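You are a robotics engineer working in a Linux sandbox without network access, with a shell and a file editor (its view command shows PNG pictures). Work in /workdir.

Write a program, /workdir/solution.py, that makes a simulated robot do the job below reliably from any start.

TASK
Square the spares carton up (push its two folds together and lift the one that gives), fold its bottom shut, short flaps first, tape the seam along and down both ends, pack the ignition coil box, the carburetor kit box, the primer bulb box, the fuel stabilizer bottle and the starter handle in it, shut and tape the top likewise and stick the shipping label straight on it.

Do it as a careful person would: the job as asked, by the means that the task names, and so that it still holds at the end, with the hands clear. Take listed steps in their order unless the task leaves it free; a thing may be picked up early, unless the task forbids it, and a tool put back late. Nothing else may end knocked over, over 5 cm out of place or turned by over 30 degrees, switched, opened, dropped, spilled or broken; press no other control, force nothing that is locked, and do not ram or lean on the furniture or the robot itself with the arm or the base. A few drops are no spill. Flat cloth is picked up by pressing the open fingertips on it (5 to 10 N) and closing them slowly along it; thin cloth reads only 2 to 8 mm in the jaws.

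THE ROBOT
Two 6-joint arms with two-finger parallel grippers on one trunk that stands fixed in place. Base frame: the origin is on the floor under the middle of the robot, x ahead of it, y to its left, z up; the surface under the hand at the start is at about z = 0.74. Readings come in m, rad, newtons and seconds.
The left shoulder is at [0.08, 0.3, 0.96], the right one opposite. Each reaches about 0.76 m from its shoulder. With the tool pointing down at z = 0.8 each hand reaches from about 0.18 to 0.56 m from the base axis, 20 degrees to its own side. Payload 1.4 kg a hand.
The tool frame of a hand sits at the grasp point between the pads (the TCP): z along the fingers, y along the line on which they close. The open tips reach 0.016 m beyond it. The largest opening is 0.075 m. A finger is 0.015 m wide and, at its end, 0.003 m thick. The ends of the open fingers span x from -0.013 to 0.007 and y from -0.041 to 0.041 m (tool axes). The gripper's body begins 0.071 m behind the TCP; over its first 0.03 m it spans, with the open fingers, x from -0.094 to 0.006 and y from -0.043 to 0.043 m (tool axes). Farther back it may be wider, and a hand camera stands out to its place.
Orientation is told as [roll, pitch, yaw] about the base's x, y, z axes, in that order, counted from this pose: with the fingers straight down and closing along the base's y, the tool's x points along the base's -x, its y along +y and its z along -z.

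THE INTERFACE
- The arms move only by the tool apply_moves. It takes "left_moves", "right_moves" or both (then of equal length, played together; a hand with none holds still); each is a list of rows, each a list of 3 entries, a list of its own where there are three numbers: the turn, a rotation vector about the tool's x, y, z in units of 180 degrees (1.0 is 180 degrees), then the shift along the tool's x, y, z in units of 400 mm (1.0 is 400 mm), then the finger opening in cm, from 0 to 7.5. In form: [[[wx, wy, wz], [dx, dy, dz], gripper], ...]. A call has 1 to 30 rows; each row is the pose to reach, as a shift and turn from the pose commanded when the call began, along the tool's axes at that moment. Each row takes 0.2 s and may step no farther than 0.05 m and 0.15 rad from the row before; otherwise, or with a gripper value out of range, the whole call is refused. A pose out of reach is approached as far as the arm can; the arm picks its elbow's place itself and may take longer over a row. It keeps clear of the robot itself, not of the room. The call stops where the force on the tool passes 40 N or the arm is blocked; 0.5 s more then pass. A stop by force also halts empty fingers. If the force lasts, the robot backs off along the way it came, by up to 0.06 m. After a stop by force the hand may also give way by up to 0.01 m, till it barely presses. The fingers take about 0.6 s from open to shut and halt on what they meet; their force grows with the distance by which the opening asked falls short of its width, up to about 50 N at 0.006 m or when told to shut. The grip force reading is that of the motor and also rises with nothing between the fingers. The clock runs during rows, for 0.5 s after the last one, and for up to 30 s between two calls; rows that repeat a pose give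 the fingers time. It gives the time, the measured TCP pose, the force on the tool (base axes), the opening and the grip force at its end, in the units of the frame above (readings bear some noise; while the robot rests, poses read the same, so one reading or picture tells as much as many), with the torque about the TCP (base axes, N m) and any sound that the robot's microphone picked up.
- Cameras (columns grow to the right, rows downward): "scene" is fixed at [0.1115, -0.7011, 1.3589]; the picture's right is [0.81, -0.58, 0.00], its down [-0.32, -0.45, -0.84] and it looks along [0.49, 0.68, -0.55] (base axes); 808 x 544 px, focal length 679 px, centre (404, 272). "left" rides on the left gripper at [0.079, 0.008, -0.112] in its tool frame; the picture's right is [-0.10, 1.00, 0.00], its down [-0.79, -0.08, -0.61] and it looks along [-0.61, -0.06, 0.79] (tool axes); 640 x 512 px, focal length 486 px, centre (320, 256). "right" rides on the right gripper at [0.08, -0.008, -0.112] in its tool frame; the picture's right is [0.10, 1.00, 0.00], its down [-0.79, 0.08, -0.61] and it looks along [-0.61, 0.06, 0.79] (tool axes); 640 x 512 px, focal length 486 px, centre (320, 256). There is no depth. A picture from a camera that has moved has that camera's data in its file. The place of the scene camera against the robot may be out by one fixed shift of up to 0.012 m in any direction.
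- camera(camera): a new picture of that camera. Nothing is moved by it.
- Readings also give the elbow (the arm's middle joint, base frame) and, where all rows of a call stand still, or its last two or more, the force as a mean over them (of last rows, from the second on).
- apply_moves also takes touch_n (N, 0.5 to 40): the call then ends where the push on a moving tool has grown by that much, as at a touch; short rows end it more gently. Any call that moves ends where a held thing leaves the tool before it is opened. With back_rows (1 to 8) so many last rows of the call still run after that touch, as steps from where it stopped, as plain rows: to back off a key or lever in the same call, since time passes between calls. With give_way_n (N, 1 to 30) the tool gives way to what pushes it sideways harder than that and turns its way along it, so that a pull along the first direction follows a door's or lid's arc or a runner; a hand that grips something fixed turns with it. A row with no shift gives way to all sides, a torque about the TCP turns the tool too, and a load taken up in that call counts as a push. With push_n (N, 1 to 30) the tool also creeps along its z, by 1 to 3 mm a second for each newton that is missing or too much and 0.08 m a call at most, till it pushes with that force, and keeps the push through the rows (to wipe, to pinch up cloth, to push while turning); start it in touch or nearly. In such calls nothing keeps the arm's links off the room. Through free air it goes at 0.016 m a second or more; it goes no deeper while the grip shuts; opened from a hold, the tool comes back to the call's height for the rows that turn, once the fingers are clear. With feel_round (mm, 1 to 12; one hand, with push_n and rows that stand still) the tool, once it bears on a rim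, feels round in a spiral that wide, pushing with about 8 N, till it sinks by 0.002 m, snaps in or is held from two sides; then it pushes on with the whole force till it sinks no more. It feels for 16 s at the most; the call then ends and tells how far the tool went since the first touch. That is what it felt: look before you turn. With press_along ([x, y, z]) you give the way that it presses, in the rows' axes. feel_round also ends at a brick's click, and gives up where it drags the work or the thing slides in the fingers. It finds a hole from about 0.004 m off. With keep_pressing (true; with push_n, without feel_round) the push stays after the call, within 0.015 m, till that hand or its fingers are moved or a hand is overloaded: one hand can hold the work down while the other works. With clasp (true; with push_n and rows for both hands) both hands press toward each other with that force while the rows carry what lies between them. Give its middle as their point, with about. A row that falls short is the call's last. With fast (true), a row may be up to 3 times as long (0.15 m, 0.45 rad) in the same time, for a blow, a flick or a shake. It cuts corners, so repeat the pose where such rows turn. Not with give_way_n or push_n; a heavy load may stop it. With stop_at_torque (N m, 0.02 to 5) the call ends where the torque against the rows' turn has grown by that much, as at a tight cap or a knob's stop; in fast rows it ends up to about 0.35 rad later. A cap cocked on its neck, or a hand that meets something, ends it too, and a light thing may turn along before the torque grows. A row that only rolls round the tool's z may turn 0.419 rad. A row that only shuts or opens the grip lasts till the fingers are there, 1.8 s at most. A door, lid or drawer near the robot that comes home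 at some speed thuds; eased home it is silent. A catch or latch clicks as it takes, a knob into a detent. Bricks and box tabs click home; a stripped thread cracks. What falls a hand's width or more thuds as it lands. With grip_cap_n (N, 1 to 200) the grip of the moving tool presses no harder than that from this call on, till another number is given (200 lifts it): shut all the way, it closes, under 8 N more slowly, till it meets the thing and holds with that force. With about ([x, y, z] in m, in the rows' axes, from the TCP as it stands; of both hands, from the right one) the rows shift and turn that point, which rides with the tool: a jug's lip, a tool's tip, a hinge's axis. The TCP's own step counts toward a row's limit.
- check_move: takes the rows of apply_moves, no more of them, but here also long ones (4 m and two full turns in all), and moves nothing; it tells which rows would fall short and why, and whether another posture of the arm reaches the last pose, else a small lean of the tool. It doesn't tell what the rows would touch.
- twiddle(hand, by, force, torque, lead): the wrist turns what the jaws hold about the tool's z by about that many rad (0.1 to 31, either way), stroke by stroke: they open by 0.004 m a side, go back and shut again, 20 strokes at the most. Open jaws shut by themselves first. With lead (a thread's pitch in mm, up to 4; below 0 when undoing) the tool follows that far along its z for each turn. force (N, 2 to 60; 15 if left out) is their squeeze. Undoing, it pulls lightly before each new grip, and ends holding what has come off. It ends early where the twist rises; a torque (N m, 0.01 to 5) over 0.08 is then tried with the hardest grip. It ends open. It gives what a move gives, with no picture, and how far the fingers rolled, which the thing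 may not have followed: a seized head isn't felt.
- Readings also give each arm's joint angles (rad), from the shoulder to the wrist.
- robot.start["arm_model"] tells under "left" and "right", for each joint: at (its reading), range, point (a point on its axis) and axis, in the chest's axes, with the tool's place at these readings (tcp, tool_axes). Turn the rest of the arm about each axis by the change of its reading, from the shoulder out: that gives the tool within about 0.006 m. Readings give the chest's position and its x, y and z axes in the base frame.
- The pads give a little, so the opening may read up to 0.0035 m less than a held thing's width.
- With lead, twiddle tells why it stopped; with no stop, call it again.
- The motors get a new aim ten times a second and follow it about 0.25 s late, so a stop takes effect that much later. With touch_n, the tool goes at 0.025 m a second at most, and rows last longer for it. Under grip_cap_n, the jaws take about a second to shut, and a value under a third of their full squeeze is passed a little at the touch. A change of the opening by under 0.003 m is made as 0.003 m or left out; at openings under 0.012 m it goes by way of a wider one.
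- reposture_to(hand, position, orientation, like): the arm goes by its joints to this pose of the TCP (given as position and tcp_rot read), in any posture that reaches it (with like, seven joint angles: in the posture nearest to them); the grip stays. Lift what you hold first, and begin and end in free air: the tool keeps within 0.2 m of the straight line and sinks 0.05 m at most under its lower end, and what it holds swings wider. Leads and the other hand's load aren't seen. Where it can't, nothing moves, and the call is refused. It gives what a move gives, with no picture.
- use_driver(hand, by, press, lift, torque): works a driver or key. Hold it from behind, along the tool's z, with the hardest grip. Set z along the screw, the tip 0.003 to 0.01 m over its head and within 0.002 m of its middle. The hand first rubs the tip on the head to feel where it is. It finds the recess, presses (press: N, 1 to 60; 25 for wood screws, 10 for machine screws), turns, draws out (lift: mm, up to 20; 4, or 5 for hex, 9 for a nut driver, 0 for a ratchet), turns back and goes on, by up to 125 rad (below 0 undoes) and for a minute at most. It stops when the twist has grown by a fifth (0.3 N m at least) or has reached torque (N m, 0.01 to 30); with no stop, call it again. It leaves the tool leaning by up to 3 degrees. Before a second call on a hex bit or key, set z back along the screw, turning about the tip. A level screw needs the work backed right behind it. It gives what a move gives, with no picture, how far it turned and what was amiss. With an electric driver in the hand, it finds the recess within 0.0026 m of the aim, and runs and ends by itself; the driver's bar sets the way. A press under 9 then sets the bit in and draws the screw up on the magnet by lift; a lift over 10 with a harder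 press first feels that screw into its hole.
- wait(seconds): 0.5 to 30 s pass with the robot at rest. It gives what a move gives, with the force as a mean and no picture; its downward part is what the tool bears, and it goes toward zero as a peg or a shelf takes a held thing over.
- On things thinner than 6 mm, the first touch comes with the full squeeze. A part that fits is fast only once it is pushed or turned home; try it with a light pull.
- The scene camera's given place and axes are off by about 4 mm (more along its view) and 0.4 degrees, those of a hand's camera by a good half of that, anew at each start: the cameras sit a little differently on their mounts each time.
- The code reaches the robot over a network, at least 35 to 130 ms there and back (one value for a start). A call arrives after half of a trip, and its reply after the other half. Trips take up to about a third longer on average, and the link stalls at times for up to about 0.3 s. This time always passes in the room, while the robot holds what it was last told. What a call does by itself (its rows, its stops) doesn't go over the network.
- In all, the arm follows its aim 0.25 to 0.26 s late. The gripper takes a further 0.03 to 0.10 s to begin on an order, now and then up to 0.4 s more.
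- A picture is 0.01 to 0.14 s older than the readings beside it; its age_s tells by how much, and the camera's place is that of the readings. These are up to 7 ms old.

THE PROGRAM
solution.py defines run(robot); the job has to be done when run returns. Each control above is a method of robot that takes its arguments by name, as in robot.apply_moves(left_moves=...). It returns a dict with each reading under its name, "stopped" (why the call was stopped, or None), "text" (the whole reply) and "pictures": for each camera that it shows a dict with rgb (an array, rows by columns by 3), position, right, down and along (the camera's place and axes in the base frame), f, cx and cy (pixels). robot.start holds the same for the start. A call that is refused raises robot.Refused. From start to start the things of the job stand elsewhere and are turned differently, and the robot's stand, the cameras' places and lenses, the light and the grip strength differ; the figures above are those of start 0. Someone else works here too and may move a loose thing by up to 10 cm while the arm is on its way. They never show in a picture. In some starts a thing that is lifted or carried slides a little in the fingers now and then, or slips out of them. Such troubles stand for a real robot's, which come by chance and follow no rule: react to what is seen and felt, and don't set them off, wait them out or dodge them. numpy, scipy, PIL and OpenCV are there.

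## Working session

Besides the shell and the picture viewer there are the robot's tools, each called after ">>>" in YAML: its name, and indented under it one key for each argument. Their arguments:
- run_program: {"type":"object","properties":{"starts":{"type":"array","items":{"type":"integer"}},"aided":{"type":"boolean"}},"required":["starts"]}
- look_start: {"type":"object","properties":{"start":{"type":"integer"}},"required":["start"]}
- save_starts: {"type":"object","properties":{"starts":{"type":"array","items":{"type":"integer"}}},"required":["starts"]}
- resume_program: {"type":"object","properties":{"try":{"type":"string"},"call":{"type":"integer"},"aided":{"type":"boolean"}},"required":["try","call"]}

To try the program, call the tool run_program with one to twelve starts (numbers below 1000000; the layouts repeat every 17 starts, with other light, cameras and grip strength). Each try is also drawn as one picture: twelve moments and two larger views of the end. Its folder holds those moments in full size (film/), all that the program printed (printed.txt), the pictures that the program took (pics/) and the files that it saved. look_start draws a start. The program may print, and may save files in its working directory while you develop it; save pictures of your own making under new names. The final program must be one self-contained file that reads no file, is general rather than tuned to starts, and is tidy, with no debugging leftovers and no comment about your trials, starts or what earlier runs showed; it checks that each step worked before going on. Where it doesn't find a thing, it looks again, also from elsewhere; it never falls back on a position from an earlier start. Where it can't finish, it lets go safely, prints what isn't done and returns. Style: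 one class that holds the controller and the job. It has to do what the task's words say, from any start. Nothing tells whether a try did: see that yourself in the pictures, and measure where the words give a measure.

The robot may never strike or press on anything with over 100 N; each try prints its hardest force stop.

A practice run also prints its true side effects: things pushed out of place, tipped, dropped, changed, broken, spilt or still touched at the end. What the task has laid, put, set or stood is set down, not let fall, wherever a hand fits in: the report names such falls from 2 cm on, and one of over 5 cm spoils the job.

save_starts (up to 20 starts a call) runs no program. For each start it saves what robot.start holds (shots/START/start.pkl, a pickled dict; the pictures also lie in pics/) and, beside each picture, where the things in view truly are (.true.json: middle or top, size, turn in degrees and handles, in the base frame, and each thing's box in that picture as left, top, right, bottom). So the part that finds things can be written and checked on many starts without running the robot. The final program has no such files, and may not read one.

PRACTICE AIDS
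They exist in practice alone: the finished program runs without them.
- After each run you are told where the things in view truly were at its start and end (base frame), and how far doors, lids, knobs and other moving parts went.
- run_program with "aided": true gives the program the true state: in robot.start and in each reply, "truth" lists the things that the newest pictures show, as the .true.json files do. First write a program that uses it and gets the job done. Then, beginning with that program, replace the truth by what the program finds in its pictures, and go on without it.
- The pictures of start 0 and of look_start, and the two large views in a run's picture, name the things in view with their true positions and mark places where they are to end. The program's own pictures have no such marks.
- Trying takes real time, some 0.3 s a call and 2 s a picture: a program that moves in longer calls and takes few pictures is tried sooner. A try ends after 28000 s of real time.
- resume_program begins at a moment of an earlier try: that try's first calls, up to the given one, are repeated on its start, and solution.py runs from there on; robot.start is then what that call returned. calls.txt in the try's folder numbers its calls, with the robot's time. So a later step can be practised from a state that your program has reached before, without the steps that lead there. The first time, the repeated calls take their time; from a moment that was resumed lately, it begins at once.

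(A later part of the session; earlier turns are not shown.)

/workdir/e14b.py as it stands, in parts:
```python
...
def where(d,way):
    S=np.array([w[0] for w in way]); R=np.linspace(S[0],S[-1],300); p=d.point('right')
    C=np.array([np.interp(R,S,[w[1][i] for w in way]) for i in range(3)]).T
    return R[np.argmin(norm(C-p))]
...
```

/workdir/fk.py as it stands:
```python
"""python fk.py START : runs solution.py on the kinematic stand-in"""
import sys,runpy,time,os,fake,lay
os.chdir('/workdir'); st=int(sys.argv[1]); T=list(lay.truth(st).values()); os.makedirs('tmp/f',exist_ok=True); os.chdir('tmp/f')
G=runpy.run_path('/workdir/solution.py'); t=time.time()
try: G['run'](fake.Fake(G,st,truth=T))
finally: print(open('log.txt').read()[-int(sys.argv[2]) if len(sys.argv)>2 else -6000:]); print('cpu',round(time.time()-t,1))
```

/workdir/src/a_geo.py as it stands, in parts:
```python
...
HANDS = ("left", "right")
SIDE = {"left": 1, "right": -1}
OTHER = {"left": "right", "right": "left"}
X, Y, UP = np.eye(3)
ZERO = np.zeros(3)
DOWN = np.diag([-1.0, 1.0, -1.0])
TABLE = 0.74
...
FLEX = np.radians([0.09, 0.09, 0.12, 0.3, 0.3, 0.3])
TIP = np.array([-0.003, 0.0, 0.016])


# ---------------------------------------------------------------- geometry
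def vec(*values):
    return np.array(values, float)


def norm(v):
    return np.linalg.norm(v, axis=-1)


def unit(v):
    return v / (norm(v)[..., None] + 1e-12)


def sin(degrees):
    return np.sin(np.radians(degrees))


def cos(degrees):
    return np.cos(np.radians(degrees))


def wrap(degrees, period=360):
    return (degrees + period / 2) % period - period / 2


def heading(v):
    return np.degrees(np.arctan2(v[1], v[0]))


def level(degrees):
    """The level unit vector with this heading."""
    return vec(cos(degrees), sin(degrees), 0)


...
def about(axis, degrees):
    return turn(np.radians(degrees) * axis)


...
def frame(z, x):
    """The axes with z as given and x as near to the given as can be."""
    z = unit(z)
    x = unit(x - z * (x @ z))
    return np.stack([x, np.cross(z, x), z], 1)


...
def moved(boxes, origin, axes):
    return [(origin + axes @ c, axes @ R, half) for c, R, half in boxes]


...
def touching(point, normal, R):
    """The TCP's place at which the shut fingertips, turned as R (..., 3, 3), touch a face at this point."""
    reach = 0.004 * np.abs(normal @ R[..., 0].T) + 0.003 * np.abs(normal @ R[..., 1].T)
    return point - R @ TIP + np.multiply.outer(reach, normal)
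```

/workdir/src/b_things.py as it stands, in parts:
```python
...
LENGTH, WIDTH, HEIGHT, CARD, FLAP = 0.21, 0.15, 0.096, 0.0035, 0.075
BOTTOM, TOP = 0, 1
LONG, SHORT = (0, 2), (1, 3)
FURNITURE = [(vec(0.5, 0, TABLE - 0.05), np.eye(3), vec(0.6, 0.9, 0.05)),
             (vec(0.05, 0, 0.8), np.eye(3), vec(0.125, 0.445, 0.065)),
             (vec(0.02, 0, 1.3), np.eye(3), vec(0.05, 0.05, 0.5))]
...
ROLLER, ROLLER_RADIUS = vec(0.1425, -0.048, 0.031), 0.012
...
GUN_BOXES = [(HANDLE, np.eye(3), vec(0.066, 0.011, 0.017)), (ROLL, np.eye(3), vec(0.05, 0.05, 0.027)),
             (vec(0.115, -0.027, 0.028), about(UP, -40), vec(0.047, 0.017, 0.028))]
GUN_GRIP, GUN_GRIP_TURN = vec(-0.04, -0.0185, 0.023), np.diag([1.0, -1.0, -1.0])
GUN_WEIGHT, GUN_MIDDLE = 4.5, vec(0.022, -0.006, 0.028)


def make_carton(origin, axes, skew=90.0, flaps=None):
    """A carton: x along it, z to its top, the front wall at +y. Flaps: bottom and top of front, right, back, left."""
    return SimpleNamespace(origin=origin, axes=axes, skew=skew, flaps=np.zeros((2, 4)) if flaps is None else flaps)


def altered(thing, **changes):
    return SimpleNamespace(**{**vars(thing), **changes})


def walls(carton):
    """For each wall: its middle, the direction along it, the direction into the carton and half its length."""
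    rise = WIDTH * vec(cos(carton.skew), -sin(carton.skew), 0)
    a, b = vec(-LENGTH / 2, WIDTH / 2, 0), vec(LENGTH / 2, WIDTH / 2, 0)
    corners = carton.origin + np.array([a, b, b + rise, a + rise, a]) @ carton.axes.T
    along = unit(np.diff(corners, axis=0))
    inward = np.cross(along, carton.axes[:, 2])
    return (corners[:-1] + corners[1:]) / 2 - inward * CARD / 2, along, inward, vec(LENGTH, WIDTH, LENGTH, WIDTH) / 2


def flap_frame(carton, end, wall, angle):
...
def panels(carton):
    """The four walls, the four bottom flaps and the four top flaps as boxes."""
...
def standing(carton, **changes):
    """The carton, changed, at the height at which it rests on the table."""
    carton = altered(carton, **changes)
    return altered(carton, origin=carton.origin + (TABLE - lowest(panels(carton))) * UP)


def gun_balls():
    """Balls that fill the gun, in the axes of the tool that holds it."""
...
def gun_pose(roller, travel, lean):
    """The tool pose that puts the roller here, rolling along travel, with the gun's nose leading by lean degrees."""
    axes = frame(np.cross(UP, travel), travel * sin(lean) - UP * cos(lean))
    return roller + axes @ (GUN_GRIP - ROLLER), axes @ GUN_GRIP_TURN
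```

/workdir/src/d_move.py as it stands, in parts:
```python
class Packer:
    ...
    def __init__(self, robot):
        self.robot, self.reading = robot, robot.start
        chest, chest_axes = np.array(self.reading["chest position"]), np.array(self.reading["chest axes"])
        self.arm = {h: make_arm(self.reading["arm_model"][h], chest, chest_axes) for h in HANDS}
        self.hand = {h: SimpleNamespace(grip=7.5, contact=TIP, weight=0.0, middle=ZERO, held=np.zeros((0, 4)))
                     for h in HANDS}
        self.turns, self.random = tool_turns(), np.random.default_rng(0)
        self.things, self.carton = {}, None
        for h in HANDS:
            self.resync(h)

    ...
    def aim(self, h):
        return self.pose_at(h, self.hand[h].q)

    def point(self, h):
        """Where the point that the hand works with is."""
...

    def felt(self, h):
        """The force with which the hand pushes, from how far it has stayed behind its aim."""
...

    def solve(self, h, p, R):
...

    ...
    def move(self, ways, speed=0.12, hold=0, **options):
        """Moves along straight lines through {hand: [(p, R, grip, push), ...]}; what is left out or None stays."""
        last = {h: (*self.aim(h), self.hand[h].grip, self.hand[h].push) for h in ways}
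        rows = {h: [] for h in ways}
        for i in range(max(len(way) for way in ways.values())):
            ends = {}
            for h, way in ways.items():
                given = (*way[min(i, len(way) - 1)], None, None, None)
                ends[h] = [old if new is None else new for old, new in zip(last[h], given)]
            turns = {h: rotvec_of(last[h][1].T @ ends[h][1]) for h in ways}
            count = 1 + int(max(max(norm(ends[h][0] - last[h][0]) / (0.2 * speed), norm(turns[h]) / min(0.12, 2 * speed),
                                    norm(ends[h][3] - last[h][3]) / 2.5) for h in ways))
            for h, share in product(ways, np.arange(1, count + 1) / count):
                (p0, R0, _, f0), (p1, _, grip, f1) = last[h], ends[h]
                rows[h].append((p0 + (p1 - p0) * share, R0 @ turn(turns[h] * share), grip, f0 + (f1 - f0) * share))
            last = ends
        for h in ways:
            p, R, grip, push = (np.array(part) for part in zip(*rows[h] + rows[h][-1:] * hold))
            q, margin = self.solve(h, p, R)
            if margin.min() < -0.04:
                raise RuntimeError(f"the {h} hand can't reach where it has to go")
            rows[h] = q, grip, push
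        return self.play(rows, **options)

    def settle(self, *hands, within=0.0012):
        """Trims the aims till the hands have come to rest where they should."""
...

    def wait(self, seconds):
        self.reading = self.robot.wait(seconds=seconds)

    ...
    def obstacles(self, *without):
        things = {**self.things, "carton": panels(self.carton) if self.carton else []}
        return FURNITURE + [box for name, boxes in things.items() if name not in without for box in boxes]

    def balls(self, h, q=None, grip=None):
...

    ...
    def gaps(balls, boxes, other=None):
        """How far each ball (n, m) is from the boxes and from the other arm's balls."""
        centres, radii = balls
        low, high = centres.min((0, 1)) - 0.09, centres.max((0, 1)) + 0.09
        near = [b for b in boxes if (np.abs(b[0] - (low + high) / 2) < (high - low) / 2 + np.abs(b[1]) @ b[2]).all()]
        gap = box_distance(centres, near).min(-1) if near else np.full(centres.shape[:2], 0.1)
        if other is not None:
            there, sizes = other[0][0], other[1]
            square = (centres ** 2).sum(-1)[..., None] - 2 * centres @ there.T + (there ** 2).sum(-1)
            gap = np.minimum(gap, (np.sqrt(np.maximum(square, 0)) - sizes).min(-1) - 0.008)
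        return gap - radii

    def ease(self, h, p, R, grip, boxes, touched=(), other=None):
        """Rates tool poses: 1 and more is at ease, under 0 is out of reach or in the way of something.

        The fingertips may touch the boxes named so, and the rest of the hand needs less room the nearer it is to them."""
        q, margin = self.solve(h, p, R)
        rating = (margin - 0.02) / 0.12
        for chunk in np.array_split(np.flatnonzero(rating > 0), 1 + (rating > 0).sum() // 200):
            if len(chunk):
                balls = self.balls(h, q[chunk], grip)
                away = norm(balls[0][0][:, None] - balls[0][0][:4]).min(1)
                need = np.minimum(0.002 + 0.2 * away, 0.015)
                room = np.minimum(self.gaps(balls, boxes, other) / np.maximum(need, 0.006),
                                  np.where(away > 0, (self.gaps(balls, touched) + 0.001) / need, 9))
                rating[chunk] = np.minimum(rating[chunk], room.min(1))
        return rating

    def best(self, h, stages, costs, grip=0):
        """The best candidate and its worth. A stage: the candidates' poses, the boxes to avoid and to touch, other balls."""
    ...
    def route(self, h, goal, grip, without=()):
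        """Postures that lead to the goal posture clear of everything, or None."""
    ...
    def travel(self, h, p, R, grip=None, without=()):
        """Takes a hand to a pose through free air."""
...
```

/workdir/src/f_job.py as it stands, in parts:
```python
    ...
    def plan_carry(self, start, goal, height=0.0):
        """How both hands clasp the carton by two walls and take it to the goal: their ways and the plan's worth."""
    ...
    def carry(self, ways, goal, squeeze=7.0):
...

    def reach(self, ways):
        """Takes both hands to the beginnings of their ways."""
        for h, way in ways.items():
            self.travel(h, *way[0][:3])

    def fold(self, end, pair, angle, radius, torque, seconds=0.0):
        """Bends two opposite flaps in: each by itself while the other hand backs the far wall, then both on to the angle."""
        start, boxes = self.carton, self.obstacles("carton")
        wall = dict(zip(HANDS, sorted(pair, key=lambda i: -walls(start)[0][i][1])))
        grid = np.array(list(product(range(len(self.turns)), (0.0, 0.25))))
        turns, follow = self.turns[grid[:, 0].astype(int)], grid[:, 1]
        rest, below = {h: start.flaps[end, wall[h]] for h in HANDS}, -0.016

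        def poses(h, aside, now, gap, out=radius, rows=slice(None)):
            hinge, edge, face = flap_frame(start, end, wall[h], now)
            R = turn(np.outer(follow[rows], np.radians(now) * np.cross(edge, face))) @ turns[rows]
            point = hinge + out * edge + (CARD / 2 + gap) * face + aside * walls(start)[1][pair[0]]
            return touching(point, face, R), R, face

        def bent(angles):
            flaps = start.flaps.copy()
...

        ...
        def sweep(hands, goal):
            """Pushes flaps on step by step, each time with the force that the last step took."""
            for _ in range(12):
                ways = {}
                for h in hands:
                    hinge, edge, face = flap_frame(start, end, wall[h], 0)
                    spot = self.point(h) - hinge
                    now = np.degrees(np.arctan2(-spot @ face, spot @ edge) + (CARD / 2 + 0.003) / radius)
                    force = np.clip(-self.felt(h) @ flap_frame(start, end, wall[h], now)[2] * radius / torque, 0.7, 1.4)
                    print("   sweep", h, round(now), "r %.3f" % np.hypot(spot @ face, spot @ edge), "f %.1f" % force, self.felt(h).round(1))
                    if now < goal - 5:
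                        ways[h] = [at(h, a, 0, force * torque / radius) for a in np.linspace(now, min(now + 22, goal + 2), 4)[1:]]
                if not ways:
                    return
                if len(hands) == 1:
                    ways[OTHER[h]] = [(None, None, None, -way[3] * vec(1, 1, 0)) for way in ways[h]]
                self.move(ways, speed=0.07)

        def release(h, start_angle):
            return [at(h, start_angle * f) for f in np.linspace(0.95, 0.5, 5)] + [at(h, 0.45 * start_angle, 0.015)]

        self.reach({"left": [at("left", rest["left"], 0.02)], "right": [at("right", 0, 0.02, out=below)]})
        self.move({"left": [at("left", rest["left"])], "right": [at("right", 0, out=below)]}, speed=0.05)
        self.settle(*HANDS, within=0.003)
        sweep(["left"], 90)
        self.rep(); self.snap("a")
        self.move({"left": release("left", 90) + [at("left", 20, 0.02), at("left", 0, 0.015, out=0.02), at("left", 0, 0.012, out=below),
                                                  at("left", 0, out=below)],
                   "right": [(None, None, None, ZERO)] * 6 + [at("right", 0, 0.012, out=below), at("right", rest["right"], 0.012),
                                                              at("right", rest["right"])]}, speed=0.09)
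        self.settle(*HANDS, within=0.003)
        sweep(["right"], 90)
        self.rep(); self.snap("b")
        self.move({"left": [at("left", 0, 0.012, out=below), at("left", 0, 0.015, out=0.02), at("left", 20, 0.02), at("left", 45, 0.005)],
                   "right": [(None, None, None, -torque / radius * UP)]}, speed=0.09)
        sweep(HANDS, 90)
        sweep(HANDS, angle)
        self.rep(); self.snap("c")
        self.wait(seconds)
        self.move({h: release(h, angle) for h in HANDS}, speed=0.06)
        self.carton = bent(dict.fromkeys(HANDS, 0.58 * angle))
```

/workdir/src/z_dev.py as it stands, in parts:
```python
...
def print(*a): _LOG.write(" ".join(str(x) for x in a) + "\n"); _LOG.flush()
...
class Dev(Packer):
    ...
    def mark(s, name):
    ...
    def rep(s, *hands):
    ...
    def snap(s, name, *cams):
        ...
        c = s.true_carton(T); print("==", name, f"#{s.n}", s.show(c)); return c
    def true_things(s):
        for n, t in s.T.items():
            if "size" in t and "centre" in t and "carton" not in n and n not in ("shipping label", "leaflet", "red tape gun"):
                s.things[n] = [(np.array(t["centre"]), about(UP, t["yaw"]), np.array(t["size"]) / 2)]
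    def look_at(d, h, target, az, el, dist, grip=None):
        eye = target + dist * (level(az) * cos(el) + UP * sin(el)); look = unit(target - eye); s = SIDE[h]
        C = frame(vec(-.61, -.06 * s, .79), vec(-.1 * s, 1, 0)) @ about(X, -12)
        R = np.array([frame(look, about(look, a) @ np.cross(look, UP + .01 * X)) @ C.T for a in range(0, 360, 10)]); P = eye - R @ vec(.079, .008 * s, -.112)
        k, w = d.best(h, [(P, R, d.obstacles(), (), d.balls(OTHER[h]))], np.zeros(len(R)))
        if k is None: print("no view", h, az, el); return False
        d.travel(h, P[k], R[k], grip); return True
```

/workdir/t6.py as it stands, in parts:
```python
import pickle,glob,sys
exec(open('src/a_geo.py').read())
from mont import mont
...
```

```bash
cd /workdir; python3 - <<'EOF'
import re
s=open('src/b_things.py').read()
s=s.replace('''GUN_WEIGHT, GUN_MIDDLE = 4.5, vec(0.022, -0.006, 0.028)
''','''GUN_WEIGHT, GUN_MIDDLE = 4.5, vec(0.022, -0.006, 0.028)

# The spares in the order of packing: their sizes, and their places on the carton's floor (along, across, up).
# The ends stay low and the middle narrow, so that the short flaps can be creased down into the carton.
SPARES = {"fuel stabilizer bottle": (vec(0.088, 0.044, 0.026), vec(0.046, -0.032, 0)),
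          "carburetor kit box": (vec(0.075, 0.048, 0.024), vec(-0.044, -0.031, 0)),
          "ignition coil box": (vec(0.085, 0.052, 0.036), vec(0, 0.031, 0)),
          "starter handle": (vec(0.078, 0.044, 0.02), vec(0, -0.031, 0.026)),
          "primer bulb box": (vec(0.05, 0.04, 0.032), vec(0, 0.031, 0.036))}

# The label's feeder has its front toward -y, and the label juts out over it.
LABEL, LABEL_END = vec(0.076, 0.114, 0), vec(0, -0.083, 0.075)
SHAPES = {name: [(size[2] / 2 * UP, np.eye(3), size / 2)] for name, (size, _) in SPARES.items()}
SHAPES["tape gun"] = GUN_BOXES
SHAPES["label feeder"] = [(0.0375 * UP, np.eye(3), vec(0.06, 0.059, 0.0375))]
SHAPES["leaflet"] = [(vec(0, -0.035, 0.133), about(X, -25), vec(0.21, 0.004, 0.146)),
                     (vec(0, 0.03, 0.09), np.eye(3), vec(0.15, 0.065, 0.09))]


def make_thing(origin, axes):
    return SimpleNamespace(origin=origin, axes=axes)
''')
s+='''

def spare_balls(name, place, axes):
    """Balls that fill a spare, in the axes of a tool that has this place and these axes in the spare's."""
    size = SPARES[name][0]
    corners = np.array(list(product((-1, 0, 1), (-1, 1), (0,)))) * (size - size[2]) / 2 + size[2] / 2 * UP
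    return np.c_[(corners - place) @ axes, np.full(len(corners), size[2] / 2 + 0.002)]
'''
open('src/b_things.py','w').write(s)

s=open('src/d_move.py').read()
s=s.replace('''        things = {**self.things, "carton": panels(self.carton) if self.carton else []}
''','''        things = {name: moved(SHAPES[name], thing.origin, thing.axes) for name, thing in self.things.items()}
        things["carton"] = panels(self.carton) if self.carton else []
''')
s=s.replace('''        return gap - radii
''','''        hand = centres[:, :-ARM_BALLS]
        columns = np.hypot(hand[..., 0] - COLUMN[0], np.abs(hand[..., 1]) - COLUMN[1]) - 0.075
        gap[:, :-ARM_BALLS] = np.minimum(gap[:, :-ARM_BALLS], columns + np.maximum(hand[..., 2] - 1.05, 0))
        return gap - radii
''')
s=s.replace('''np.where(away > 0, (self.gaps(balls, touched) + 0.001) / need, 9))''','''np.where(away > 0, (self.gaps(balls, touched) + 0.001) / need, 9))''')
s=s.replace('''            if margin.min() < -0.04:''','''            if margin.min() < min(-0.04, margin[0] - 0.02):''')
s=s.replace('''    def wait(self, seconds):''','''    def nudge(self, h, shift=ZERO, grip=None, push=None, **options):
        return self.move({h: [(self.aim(h)[0] + shift, None, grip, push)]}, **options)

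    def wait(self, seconds):''')
s+='''
    def reach(self, ways):
        """Takes both hands to the beginnings of their ways, in whichever order works."""
        for first in sorted(ways, key=lambda h: -norm(self.aim(h)[0] - ways[OTHER[h]][0][0]))[::-1]:
            if self.route(first, self.solve(first, *ways[first][0][:2])[0][0], ways[first][0][2]) is not None:
                break
        else:
            self.park(OTHER[first])
        for h in (first, OTHER[first]):
            self.travel(h, *ways[h][0][:3])

    def park(self, h):
        out = 35 * SIDE[h]
        self.travel(h, COLUMN * vec(1, SIDE[h], 1) + 0.25 * level(out) + 1.05 * UP, about(UP, out) @ about(Y, -25) @ DOWN)
'''
open('src/d_move.py','w').write(s)

s=open('src/a_geo.py').read()
s=s.replace('''TIP = np.array([-0.003, 0.0, 0.016])
''','''TIP = np.array([-0.003, 0.0, 0.016])
COLUMN, ARM_BALLS = np.array([0.06, 0.3, 0.0]), 11
''')
open('src/a_geo.py','w').write(s)

s=open('src/f_job.py').read()
s=s.replace('''    def reach(self, ways):
        """Takes both hands to the beginnings of their ways."""
        for h, way in ways.items():
            self.travel(h, *way[0][:3])

''','''    def stand(self, end, bearing):
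        """Stands the carton at the work place with this end up and its length at this bearing."""
        for _ in range(8):
            carton = self.carton
            rise, now = (2 * end - 1) * carton.axes[2, 2], heading(carton.axes[:, 0])
            if rise > 0.9 and abs(wrap(bearing - now, 180)) < 8 and norm((carton.origin - self.place)[:2]) < 0.025:
                return
            tips = [tip for tip in (90, -90) if (2 * end - 1) * (carton.axes @ about(X, tip))[2, 2] > rise + 0.5]
            if tips:
                options = [(tip, b) for b in (min(bearing, 90), 90) for tip in tips] + [(0, 90)] * (abs(wrap(now - 90, 180)) > 8)
            else:
                options = [(0, bearing)] + [(0, now + wrap(bearing - now, 180) / 2)] * (abs(wrap(bearing - now, 180)) > 20)
            plans = []
            for tip, b in dict.fromkeys(options):
                goal = standing(carton, origin=self.place, axes=about(UP, wrap(b - now, 180)) @ carton.axes @ about(X, tip))
                plans.append((*self.plan_carry(carton, goal), goal))
                print("   carry plan", tip, b, plans[-1][1])
                if plans[-1][1] > 0.35:
                    break
            ways, _, goal = max(plans, key=lambda plan: plan[1])
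            if ways is None:
                raise RuntimeError("the carton can't be clasped")
            self.carry(ways, goal)
            self.see_carton()
        raise RuntimeError("the carton didn't come to stand as it should")

''')
s=s.replace('''                    if now < goal - 5:
''','''                    reached[h] = now
                    if now < goal - 5 and np.hypot(spot @ face, spot @ edge) > 0.03:
''')
s=s.replace("        rest, below = {h:","        reached, below = {}, -0.016\n        rest = {h:").replace("for h in HANDS}, -0.016\n","for h in HANDS}\n")
s=s.replace('''        self.move({h: release(h, angle) for h in HANDS}, speed=0.06)
        self.carton = bent(dict.fromkeys(HANDS, 0.58 * angle))''','''        self.move({h: release(h, reached[h]) for h in HANDS}, speed=0.06)
        self.carton = bent({h: 0.6 * reached[h] for h in HANDS})
        return min(reached.values()) > angle - 10''')
s=s.replace('self.rep(); self.snap("a")\n','').replace('        self.rep(); self.snap("b")\n','').replace('        self.rep(); self.snap("c")\n','        self.trace("bent")\n').replace('''        sweep(["left"], 90)
                self.move''','''        sweep(["left"], 90)
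        self.move''')
open('src/f_job.py','w').write(s)
EOF
cat > src/g_tape.py <<'EOF'

    # ------------------------------------------------------------ taping

    def gun_grip(self, gun):
        return gun.origin + gun.axes @ GUN_GRIP, gun.axes @ GUN_GRIP_TURN

    def take_gun(self):
        hand, (p, R) = self.hand["right"], self.gun_grip(self.things["tape gun"])
        self.travel("right", p + 0.07 * UP, R, 5.0)
        self.move({"right": [(p + 0.02 * UP,), (p,)]}, speed=0.06, hold=1)
        self.settle("right")
        self.nudge("right", grip=0, hold=4)
        self.gun_home = self.things.pop("tape gun")
        hand.weight, hand.middle = GUN_WEIGHT, (GUN_MIDDLE - GUN_GRIP) @ GUN_GRIP_TURN
        hand.contact, hand.held = (ROLLER - GUN_GRIP) @ GUN_GRIP_TURN, gun_balls()
        self.nudge("right", 0.01 * UP, speed=0.03)
        if not self.nudge("right", 0.09 * UP, speed=0.08):
            raise RuntimeError("the gun slipped")

    def let_go(self, h, grip):
        hand = self.hand[h]
        hand.weight, hand.contact, hand.held = 0.0, TIP, np.zeros((0, 4))
        self.nudge(h, grip=grip, push=ZERO, hold=2)

    def put_gun(self):
        p, R = self.gun_grip(self.gun_home)
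        self.travel("right", p + 0.06 * UP, R)
        self.settle("right", within=0.003)
        self.move({"right": [(p + 0.004 * UP,)]}, speed=0.05)
        self.hand["right"].weight = 0.0
        self.move({"right": [(p,)]}, speed=0.03, hold=1)
        self.let_go("right", 5.0)
        self.nudge("right", 0.08 * UP)
        self.things["tape gun"] = self.gun_home

    def seam(self, toward=150):
        """The middle of the carton's upper face, and the direction along it."""
        along = level(heading(self.carton.axes[:, 0]))
        return self.carton.origin + (HEIGHT + CARD) / 2 * UP, along * np.sign(along @ level(toward))

    def hold_flaps(self, end, force=15.0):
        """The left hand's open fingers lay both long flaps down, near the end at which the tape will arrive."""
        top, along = self.seam()
        R = frame(-along * sin(38) - UP * cos(38), along)
        way = [(touching(top + 0.068 * along + (0.056 * cos(a) + gap) * UP, UP, R), R, min(7.5, 200 * (0.076 - 0.056 * sin(a))),
                -UP * push) for a, gap, push in [(35, 0.035, 0), (35, 0.005, 0)] + [(a, 0, (a - 40) / 5) for a in range(45, 91, 9)]]
        self.travel("left", *way[0][:3])
        self.move({"left": way[1:] + [(None, None, None, -force * UP)]}, speed=0.04, hold=2)
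        flaps = self.carton.flaps.copy()
        flaps[end] = 90
        self.carton = altered(self.carton, flaps=flaps)

    def tape_way(self, legs=0.055):
        """The roller's way up one end, along the seam and down the other: runs from the middle, places, normals."""
        top, along = self.seam()
        half, chamfer, way = LENGTH / 2 + CARD, 0.006, []
        for s in (-1, 1):
            corner, part = top + s * (half - chamfer) * along - chamfer * UP, []
            for a in (0, 30, 60, 90):
                normal = UP * cos(a) + s * along * sin(a)
                part.append((s * (half - chamfer + 0.02 * np.radians(a)), corner + (chamfer + ROLLER_RADIUS) * normal, normal))
            part.append((part[-1][0] + s * (legs - chamfer), part[-1][1] - (legs - chamfer) * UP, normal))
            way += part[::s]
        runs, places, normals = (np.array(part) for part in zip(*way))
        fine = np.arange(runs[0], runs[-1], 0.001)
        places, normals = (np.stack([np.interp(fine, runs, part) for part in v.T], 1) for v in (places, normals))
        return fine, places, unit(normals)

    def tape(self, end):
        """Rolls the tape on from end to end and cuts it, while the left hand holds the flaps and the carton."""
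        self.take_gun()
        self.hold_flaps(end)
        self.trace("held")
        (top, along), (runs, places, normals) = self.seam(), self.tape_way()
        across, shift = np.cross(UP, along), np.zeros(3)
        leans = np.interp(runs, [-0.14, -0.1, -0.02, 0.1, 0.135], [5, 0, -5, -45, -52])
        forces = np.interp(np.abs(runs), [0.085, 0.097, 0.135, 0.148], [5.5, 3, 3, 5.5])

        def at(k, gap=0.0, force=1.0, drag=0.0, lean=None):
            p, R = gun_pose(places[k] + shift + gap * normals[k], along, leans[k] if lean is None else lean)
            return p, R, 0, drag * np.cross(across, normals[k]) - force * forces[k] * normals[k]

        def backed(way, **options):
            down = self.hand["left"].push[2] * UP
            return self.move({"right": way, "left": [(None, None, None, down - 0.7 * w[3] * vec(1, 1, 0)) for w in way]}, **options)

        def roll(goal):
            for _ in range(25):
                off = self.point("right") - places - shift
                k = np.argmin(norm(off - np.outer(off @ across, across)))
                pull = self.felt("right") @ np.cross(across, normals[k])
                print(f"   #{self.n} run {runs[k]:.3f} n {off[k] @ normals[k] * 1e3:.1f} side {(off[k] + shift) @ across * 1e3:.1f} Fn {-self.felt('right') @ normals[k]:.1f} drag {pull:.1f} w {self.reading['right_width']}")
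                if runs[k] > goal - 0.004:
                    return
                shift[:] -= 0.3 * across * ((off[k] + shift) @ across)
                if forces[k] > 5:
                    shift[:] += 0.7 * normals[k] * np.clip(off[k] @ normals[k], -0.005, 0.005)
                ahead = min(k + (12 if 0.07 < abs(runs[k] + 0.005) < 0.155 else 24), np.searchsorted(runs, goal), len(runs) - 1)
                backed([at(j, drag=np.clip(pull, 0, 8)) for j in np.linspace(k, ahead, 4).astype(int)[1:]], speed=0.05)
            raise RuntimeError("the tape gun doesn't roll on")

        self.travel("right", *at(0, 0.025)[:3])
        self.settle("right", within=0.002)
        backed([at(0, 0.008, 0), at(0)], speed=0.03, hold=3)
        shift += along * np.clip((self.point("right") - places[0]) @ along, -0.015, 0.015)
        self.trace("touch")
        roll(-0.02)
        self.trace("half")
        self.hold_aside([self.balls("right", self.solve("right", *at(k)[:2])[0]) for k in np.searchsorted(runs, [-0.02, 0.03, 0.08, 0.12, 0.17])])
        roll(runs[-1])
        for lean in range(-45, -24, 5):
            backed([at(-1, lean=lean)], speed=0.05)
            if "snap" in self.reading["text"]:
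                break
        else:
            raise RuntimeError("the tape wasn't cut")
        backed([at(-1, 0, 0, lean=lean), at(-1, 0.03, 0, lean=lean)], speed=0.04)
        self.move({"left": [(None, None, None, ZERO), (self.aim("left")[0] + 0.03 * UP,)]}, speed=0.06)
        self.put_gun()

    def hold_aside(self, gun_ways):
        """The left hand leaves the seam, which the tape holds by now, and presses on the carton beside it."""
        (top, along), (p, R) = self.seam(), self.aim("left")
        side, boxes = np.cross(along, UP), self.obstacles("carton")
        self.move({"left": [(p, R, None, ZERO), (p + 0.012 * UP,), (p + 0.012 * UP + 0.04 * side - 0.04 * R[:, 2],)]}, speed=0.06)
        spots = touching(top + 0.055 * side - 0.03 * along, UP, self.turns)
        k, _ = self.best("left", [(spots + rise * UP, self.turns, boxes, panels(self.carton), other)
                                  for rise, other in [(0.03, gun_ways[0])] + [(0, other) for other in gun_ways]],
                         0.5 * (1 + self.turns[:, 2, 2]))
        if k is None:
            raise RuntimeError("the left hand can't hold the carton beside the seam")
        self.travel("left", spots[k] + 0.03 * UP, self.turns[k], 0)
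        self.move({"left": [(spots[k],), (None, None, None, -12 * UP)]}, speed=0.05)
EOF
cat > src/h_pack.py <<'EOF'

    # ------------------------------------------------------------ packing

    def plan_packing(self, name):
        """How the left hand grips a spare (in the spare's axes), the spare's pose in the carton, and the plan's worth."""
        thing, (size, spot) = self.things[name], SPARES[name]
        floor = make_thing(self.carton.origin - (HEIGHT / 2 - 1.5 * CARD) * UP, about(UP, heading(self.seam(90)[1])))
        grid = list(product((0, 180), (0, 180), range(0, 36, 5), np.arange(0, size[0] / 2 - 0.012, 0.005), (0, 6, 12)))
        grips, goals = [], []
        for way, end, tilt, ahead, lean in grid:
            R = about(UP, way) @ about(Y, -tilt) @ np.diag([1.0, -1.0, -1.0])
            grips.append((level(way) * ahead + max(0.005, size[2] - 0.02) * UP - R @ TIP, R))
            goals.append((floor.origin + floor.axes @ (spot + size[1] / 2 * sin(lean) * UP),
                          floor.axes @ about(X, lean * np.sign(spot[1])) @ about(UP, end - way)))
        (g, G), (o, A) = ([np.array(part) for part in zip(*poses)] for poses in (grips, goals))
        boxes, table = self.obstacles(name)[1:], FURNITURE[:1]
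        take, put = (thing.origin + g @ thing.axes.T, thing.axes @ G), (o + np.einsum("nij,nj->ni", A, g), A @ G)
        stages = [(p + rise * UP, R, boxes, table) for (p, R), rises in ((put, (0, 0.05, 0.1, 0.2)), (take, (0, 0.07))) for rise in rises]
        costs = np.array([8 * ahead + lean / 100 + tilt / 300 for _, _, tilt, ahead, lean in grid])
        k, worth = self.best("left", stages, costs, 100 * size[1] + 0.4)
        print("   packing plan", name, None if k is None else grid[k], worth)
        return (None, None, worth) if k is None else ((g[k], G[k]), make_thing(o[k], A[k]), worth)

    def take_spare(self, name, grip):
        hand, thing, size = self.hand["left"], self.things[name], SPARES[name][0]
        p, R = thing.origin + thing.axes @ grip[0], thing.axes @ grip[1]
        self.travel("left", p + 0.06 * UP, R, min(7.5, 100 * size[1] + 2))
        self.move({"left": [(p + 0.015 * UP,)]}, speed=0.08)
        self.settle("left", within=0.002)
        self.move({"left": [(p,)]}, speed=0.04)
        self.nudge("left", grip=0, hold=5, grip_cap_n=SPARE_SQUEEZE)
        self.rep("left")
        del self.things[name]
        hand.grip, hand.held, hand.weight, hand.middle = 0, spare_balls(name, *grip), 1.0, (size[2] / 2 * UP - grip[0]) @ grip[1]
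        return self.nudge("left", 0.05 * UP, speed=0.06)

    def put_spare(self, name, grip, goal, rise):
        p, R = goal.origin + goal.axes @ grip[0], goal.axes @ grip[1]
        self.travel("left", p + rise * UP, R)
        self.settle("left", within=0.002)
        self.trace("over", "left")
        self.move({"left": [(p + 0.02 * UP,)]}, speed=0.08)
        self.settle("left", within=0.002)
        self.move({"left": [(p, R, None, -1.5 * UP)]}, speed=0.03, hold=1)
        self.rep("left")
        self.let_go("left", 100 * SPARES[name][0][1] + 0.7)
        self.move({"left": [(p + 0.03 * UP,)]}, speed=0.05)
        self.move({"left": [(p + rise * UP,)]})
        self.things[name] = make_thing(goal.origin, about(UP, heading(goal.axes[:, 0])))

    def pack(self):
        self.park("right")
        for name in SPARES:
            grip, goal, _ = self.plan_packing(name)
            self.take_spare(name, grip)
            self.put_spare(name, grip, goal, self.carton.origin[2] + HEIGHT / 2 + FLAP + 0.025 - goal.origin[2])
            self.trace("packed", "left")
            self.see_carton()

    # ------------------------------------------------------------ the label

    def take_label(self):
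        feeder = self.things["label feeder"]
        inward = feeder.axes[:, 1]
        grid = list(product((28, 35, 42), (1, -1)))
        R = np.array([frame(inward * cos(tilt) - UP * sin(tilt), flip * np.cross(UP, inward)) for tilt, flip in grid])
        p = feeder.origin + feeder.axes @ LABEL_END + PINCH * inward - R @ TIP
        away = 0.09 * (0.6 * UP - 0.8 * inward)
        k, _ = self.best("right", [(p + shift, R, self.obstacles()) for shift in (ZERO, -0.035 * inward, away)],
                         np.array([tilt / 30 for tilt, _ in grid]), 3.0)
        if k is None:
            raise RuntimeError("the label is out of reach")
        self.travel("right", p[k] - 0.035 * inward, R[k], 3.0)
        self.settle("right")
        self.move({"right": [(p[k],)]}, speed=0.04)
        self.nudge("right", grip=0, hold=4)
        self.nudge("right", away, speed=0.05)
        self.nudge("right", 0.05 * UP)
        return grid[k]

    def lay_label(self, tilt, flip):
        """Lands the label's free end, lowers it taut, and lets go while the left hand holds it down."""
        top, along = self.seam(90)
        R, free = frame(along * cos(tilt) - UP * sin(tilt), flip * np.cross(UP, along)), LABEL[1] - PINCH
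        self.hand["right"].held = np.array([[x, -flip * 0.25 * z, z, 0.015] for x in (-0.025, 0.025) for z in (0.04, 0.07, 0.1)])

        def at(angle, rise=0.0):
            return top + LABEL[1] / 2 * along + 0.99 * free * (UP * sin(angle) - along * cos(angle)) + rise * UP - R @ TIP, R

        self.park("left")
        self.travel("right", *at(tilt + 14, 0.03))
        self.settle("right")
        self.move({"right": [at(angle) for angle in np.linspace(tilt + 14, 5, 6)]}, speed=0.04)
        self.hand["right"].held = np.zeros((0, 4))
        spots, boxes = touching(top, UP, self.turns), self.obstacles("carton")
        k, _ = self.best("left", [(spots + x * along + z * UP, self.turns, boxes, panels(self.carton), other)
                                  for x, z, other in ((0.035, 0, self.balls("right")), (0.035, 0.03, self.balls("right")), (-0.05, 0, None))],
                         1 + self.turns[:, :, 2] @ unit(UP + 0.5 * along))
        self.travel("left", spots[k] + 0.035 * along + 0.03 * UP, self.turns[k], 0)
        self.move({"left": [(spots[k] + 0.035 * along,), (None, None, None, -6 * UP)]}, speed=0.05)
        self.nudge("right", grip=1.0, hold=2)
        self.nudge("right", -0.04 * along, speed=0.04)
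        self.nudge("right", 0.05 * (UP - along))
        self.park("right")
        way = [(None, None, None, ZERO), (self.aim("left")[0] + 0.008 * UP,)]
        for i, x in enumerate(np.linspace(0.047, -0.047, 6)):
            for y in (-0.025, 0, 0.025)[::1 - 2 * (i % 2)]:
                p = spots[k] + x * along + y * np.cross(UP, along)
                way += [(p + 0.008 * UP,), (p, None, None, -2.4 * UP), (p, None, None, -4.8 * UP), (p,), (p, None, None, -2.4 * UP), (p + 0.008 * UP, None, None, ZERO)]
        self.move({"left": way}, speed=0.14)
        self.nudge("left", 0.04 * UP)
EOF
sed -i 's/^LABEL, LABEL_END = vec(0.076, 0.114, 0), vec(0, -0.083, 0.075)/LABEL, LABEL_END, PINCH = vec(0.076, 0.114, 0), vec(0, -0.083, 0.075), 0.014/; s/^# The label.s feeder has/SPARE_SQUEEZE = 15\n\n&/' src/b_things.py
python3 - <<'EOF'
s=open('/workdir/src/z_dev.py').read()
a=s.index("    def true_things(s):"); b=s.index("    def look_at(")
s=s[:a]+'''    def true_things(s):
        s.things = {}
        for n, t in s.T.items():
            n = n.replace("red ", "")
            if n in SHAPES: s.things[n] = make_thing(vec(*t["centre"][:2], TABLE if n not in SPARES else t["foot_top_z"][0]), about(UP, t["yaw"]))
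        s.things.setdefault("leaflet", make_thing(vec(.72, 0, TABLE), about(UP, -90)))
    def trace(s, name, *cams):
        s.snap(name, "scene", *cams); s.rep()
        if name == "packed": print("   ", [(n[:6], t["centre"], t["yaw"], t["tilt"]) for n, t in s.seen.items() if n in SPARES])
    def see_carton(s):
        c = s.snap("see", "scene", "left", "right")
        if c is not None and not getattr(s.robot.robot, "rows", None) == 0: s.carton = c
'''+s[b:]
open('/workdir/src/z_dev.py','w').write(s)
EOF
cat > e24.py <<'EOF'
def run(robot):
    d=Dev(robot,state=('036_start3',304)); d.true_things(); d.place=vec(.39,0,0)
    if getattr(robot,'rows',None)==0:
        for h in HANDS: robot.put(h,*d.hand[h].command)
        d.wait(.5)
    d.stand(TOP,70); d.mark('upright')
    d.pack(); d.mark('packed')
    if getattr(robot,'rows',None)!=0: return
    d.stand(TOP,90); d.fold(TOP,SHORT,143,.047,.2,10); d.mark('short'); d.place=vec(.42,-.02,0); d.stand(TOP,150); d.fold(TOP,LONG,90,.057,.3,2); d.mark('long'); d.tape(TOP); d.mark('taped')
    d.place=vec(.39,0,0); d.stand(TOP,90); d.lay_label(*d.take_label()); d.mark('done')
EOF
./b2.sh e24.py; python3 fk.py 3 30000 | grep -v "^==\|  #\|sweep" | cut -c1-160
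```

```text
cpu 0.0Traceback (most recent call last):
  File "/workdir/fk.py", line 5, in <module>
    try: G['run'](fake.Fake(G,st,truth=T))
         ~~~~~~~~^^^^^^^^^^^^^^^^^^^^^^^^^
  File "/workdir/solution.py", line 1132, in run
    d.stand(TOP,70); d.mark('upright')
    ~~~~~~~^^^^^^^^
  File "/workdir/solution.py", line 689, in stand
    options = [(tip, b) for b in (min(bearing, 90), 90) for tip in tips] + [(0, 90)] * (abs(wrap(now - 90, 180)) > 8)
                                                                           ~~~~~~~~~~^~~~~~~~~~~~~~~~~~~~~~~~~~~~~~~~
TypeError: can't multiply sequence by non-int of type 'numpy.bool'
```

```bash
cd /workdir; ls; wc -l src/*
```

```text
__pycache__
b.sh
b2.sh
dat.py
e1.py
e10.py
e11.py
e12.py
e12b.py
e13.py
e14.py
e14b.py
e15.py
e16.py
e17.py
e18.py
e19.py
e2.py
e20.py
e21.py
e22.py
e23.py
e24.py
e3.py
e4.py
e5.py
e6.py
e7.py
e8.py
e9.py
f12.py
fake.py
fk.py
geo.py
kin.py
lay.py
lib.py
m.sh
mont.py
pics
runs
shots
solution.py
src
start0
t1.py
t2.py
t3.py
t3b.py
t4.py
t5.py
t6.py
tmp
v
vis.py
  210 src/a_geo.py
  113 src/b_things.py
  298 src/d_move.py
  165 src/f_job.py
  133 src/g_tape.py
  111 src/h_pack.py
   96 src/z_dev.py
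 1126 total
```

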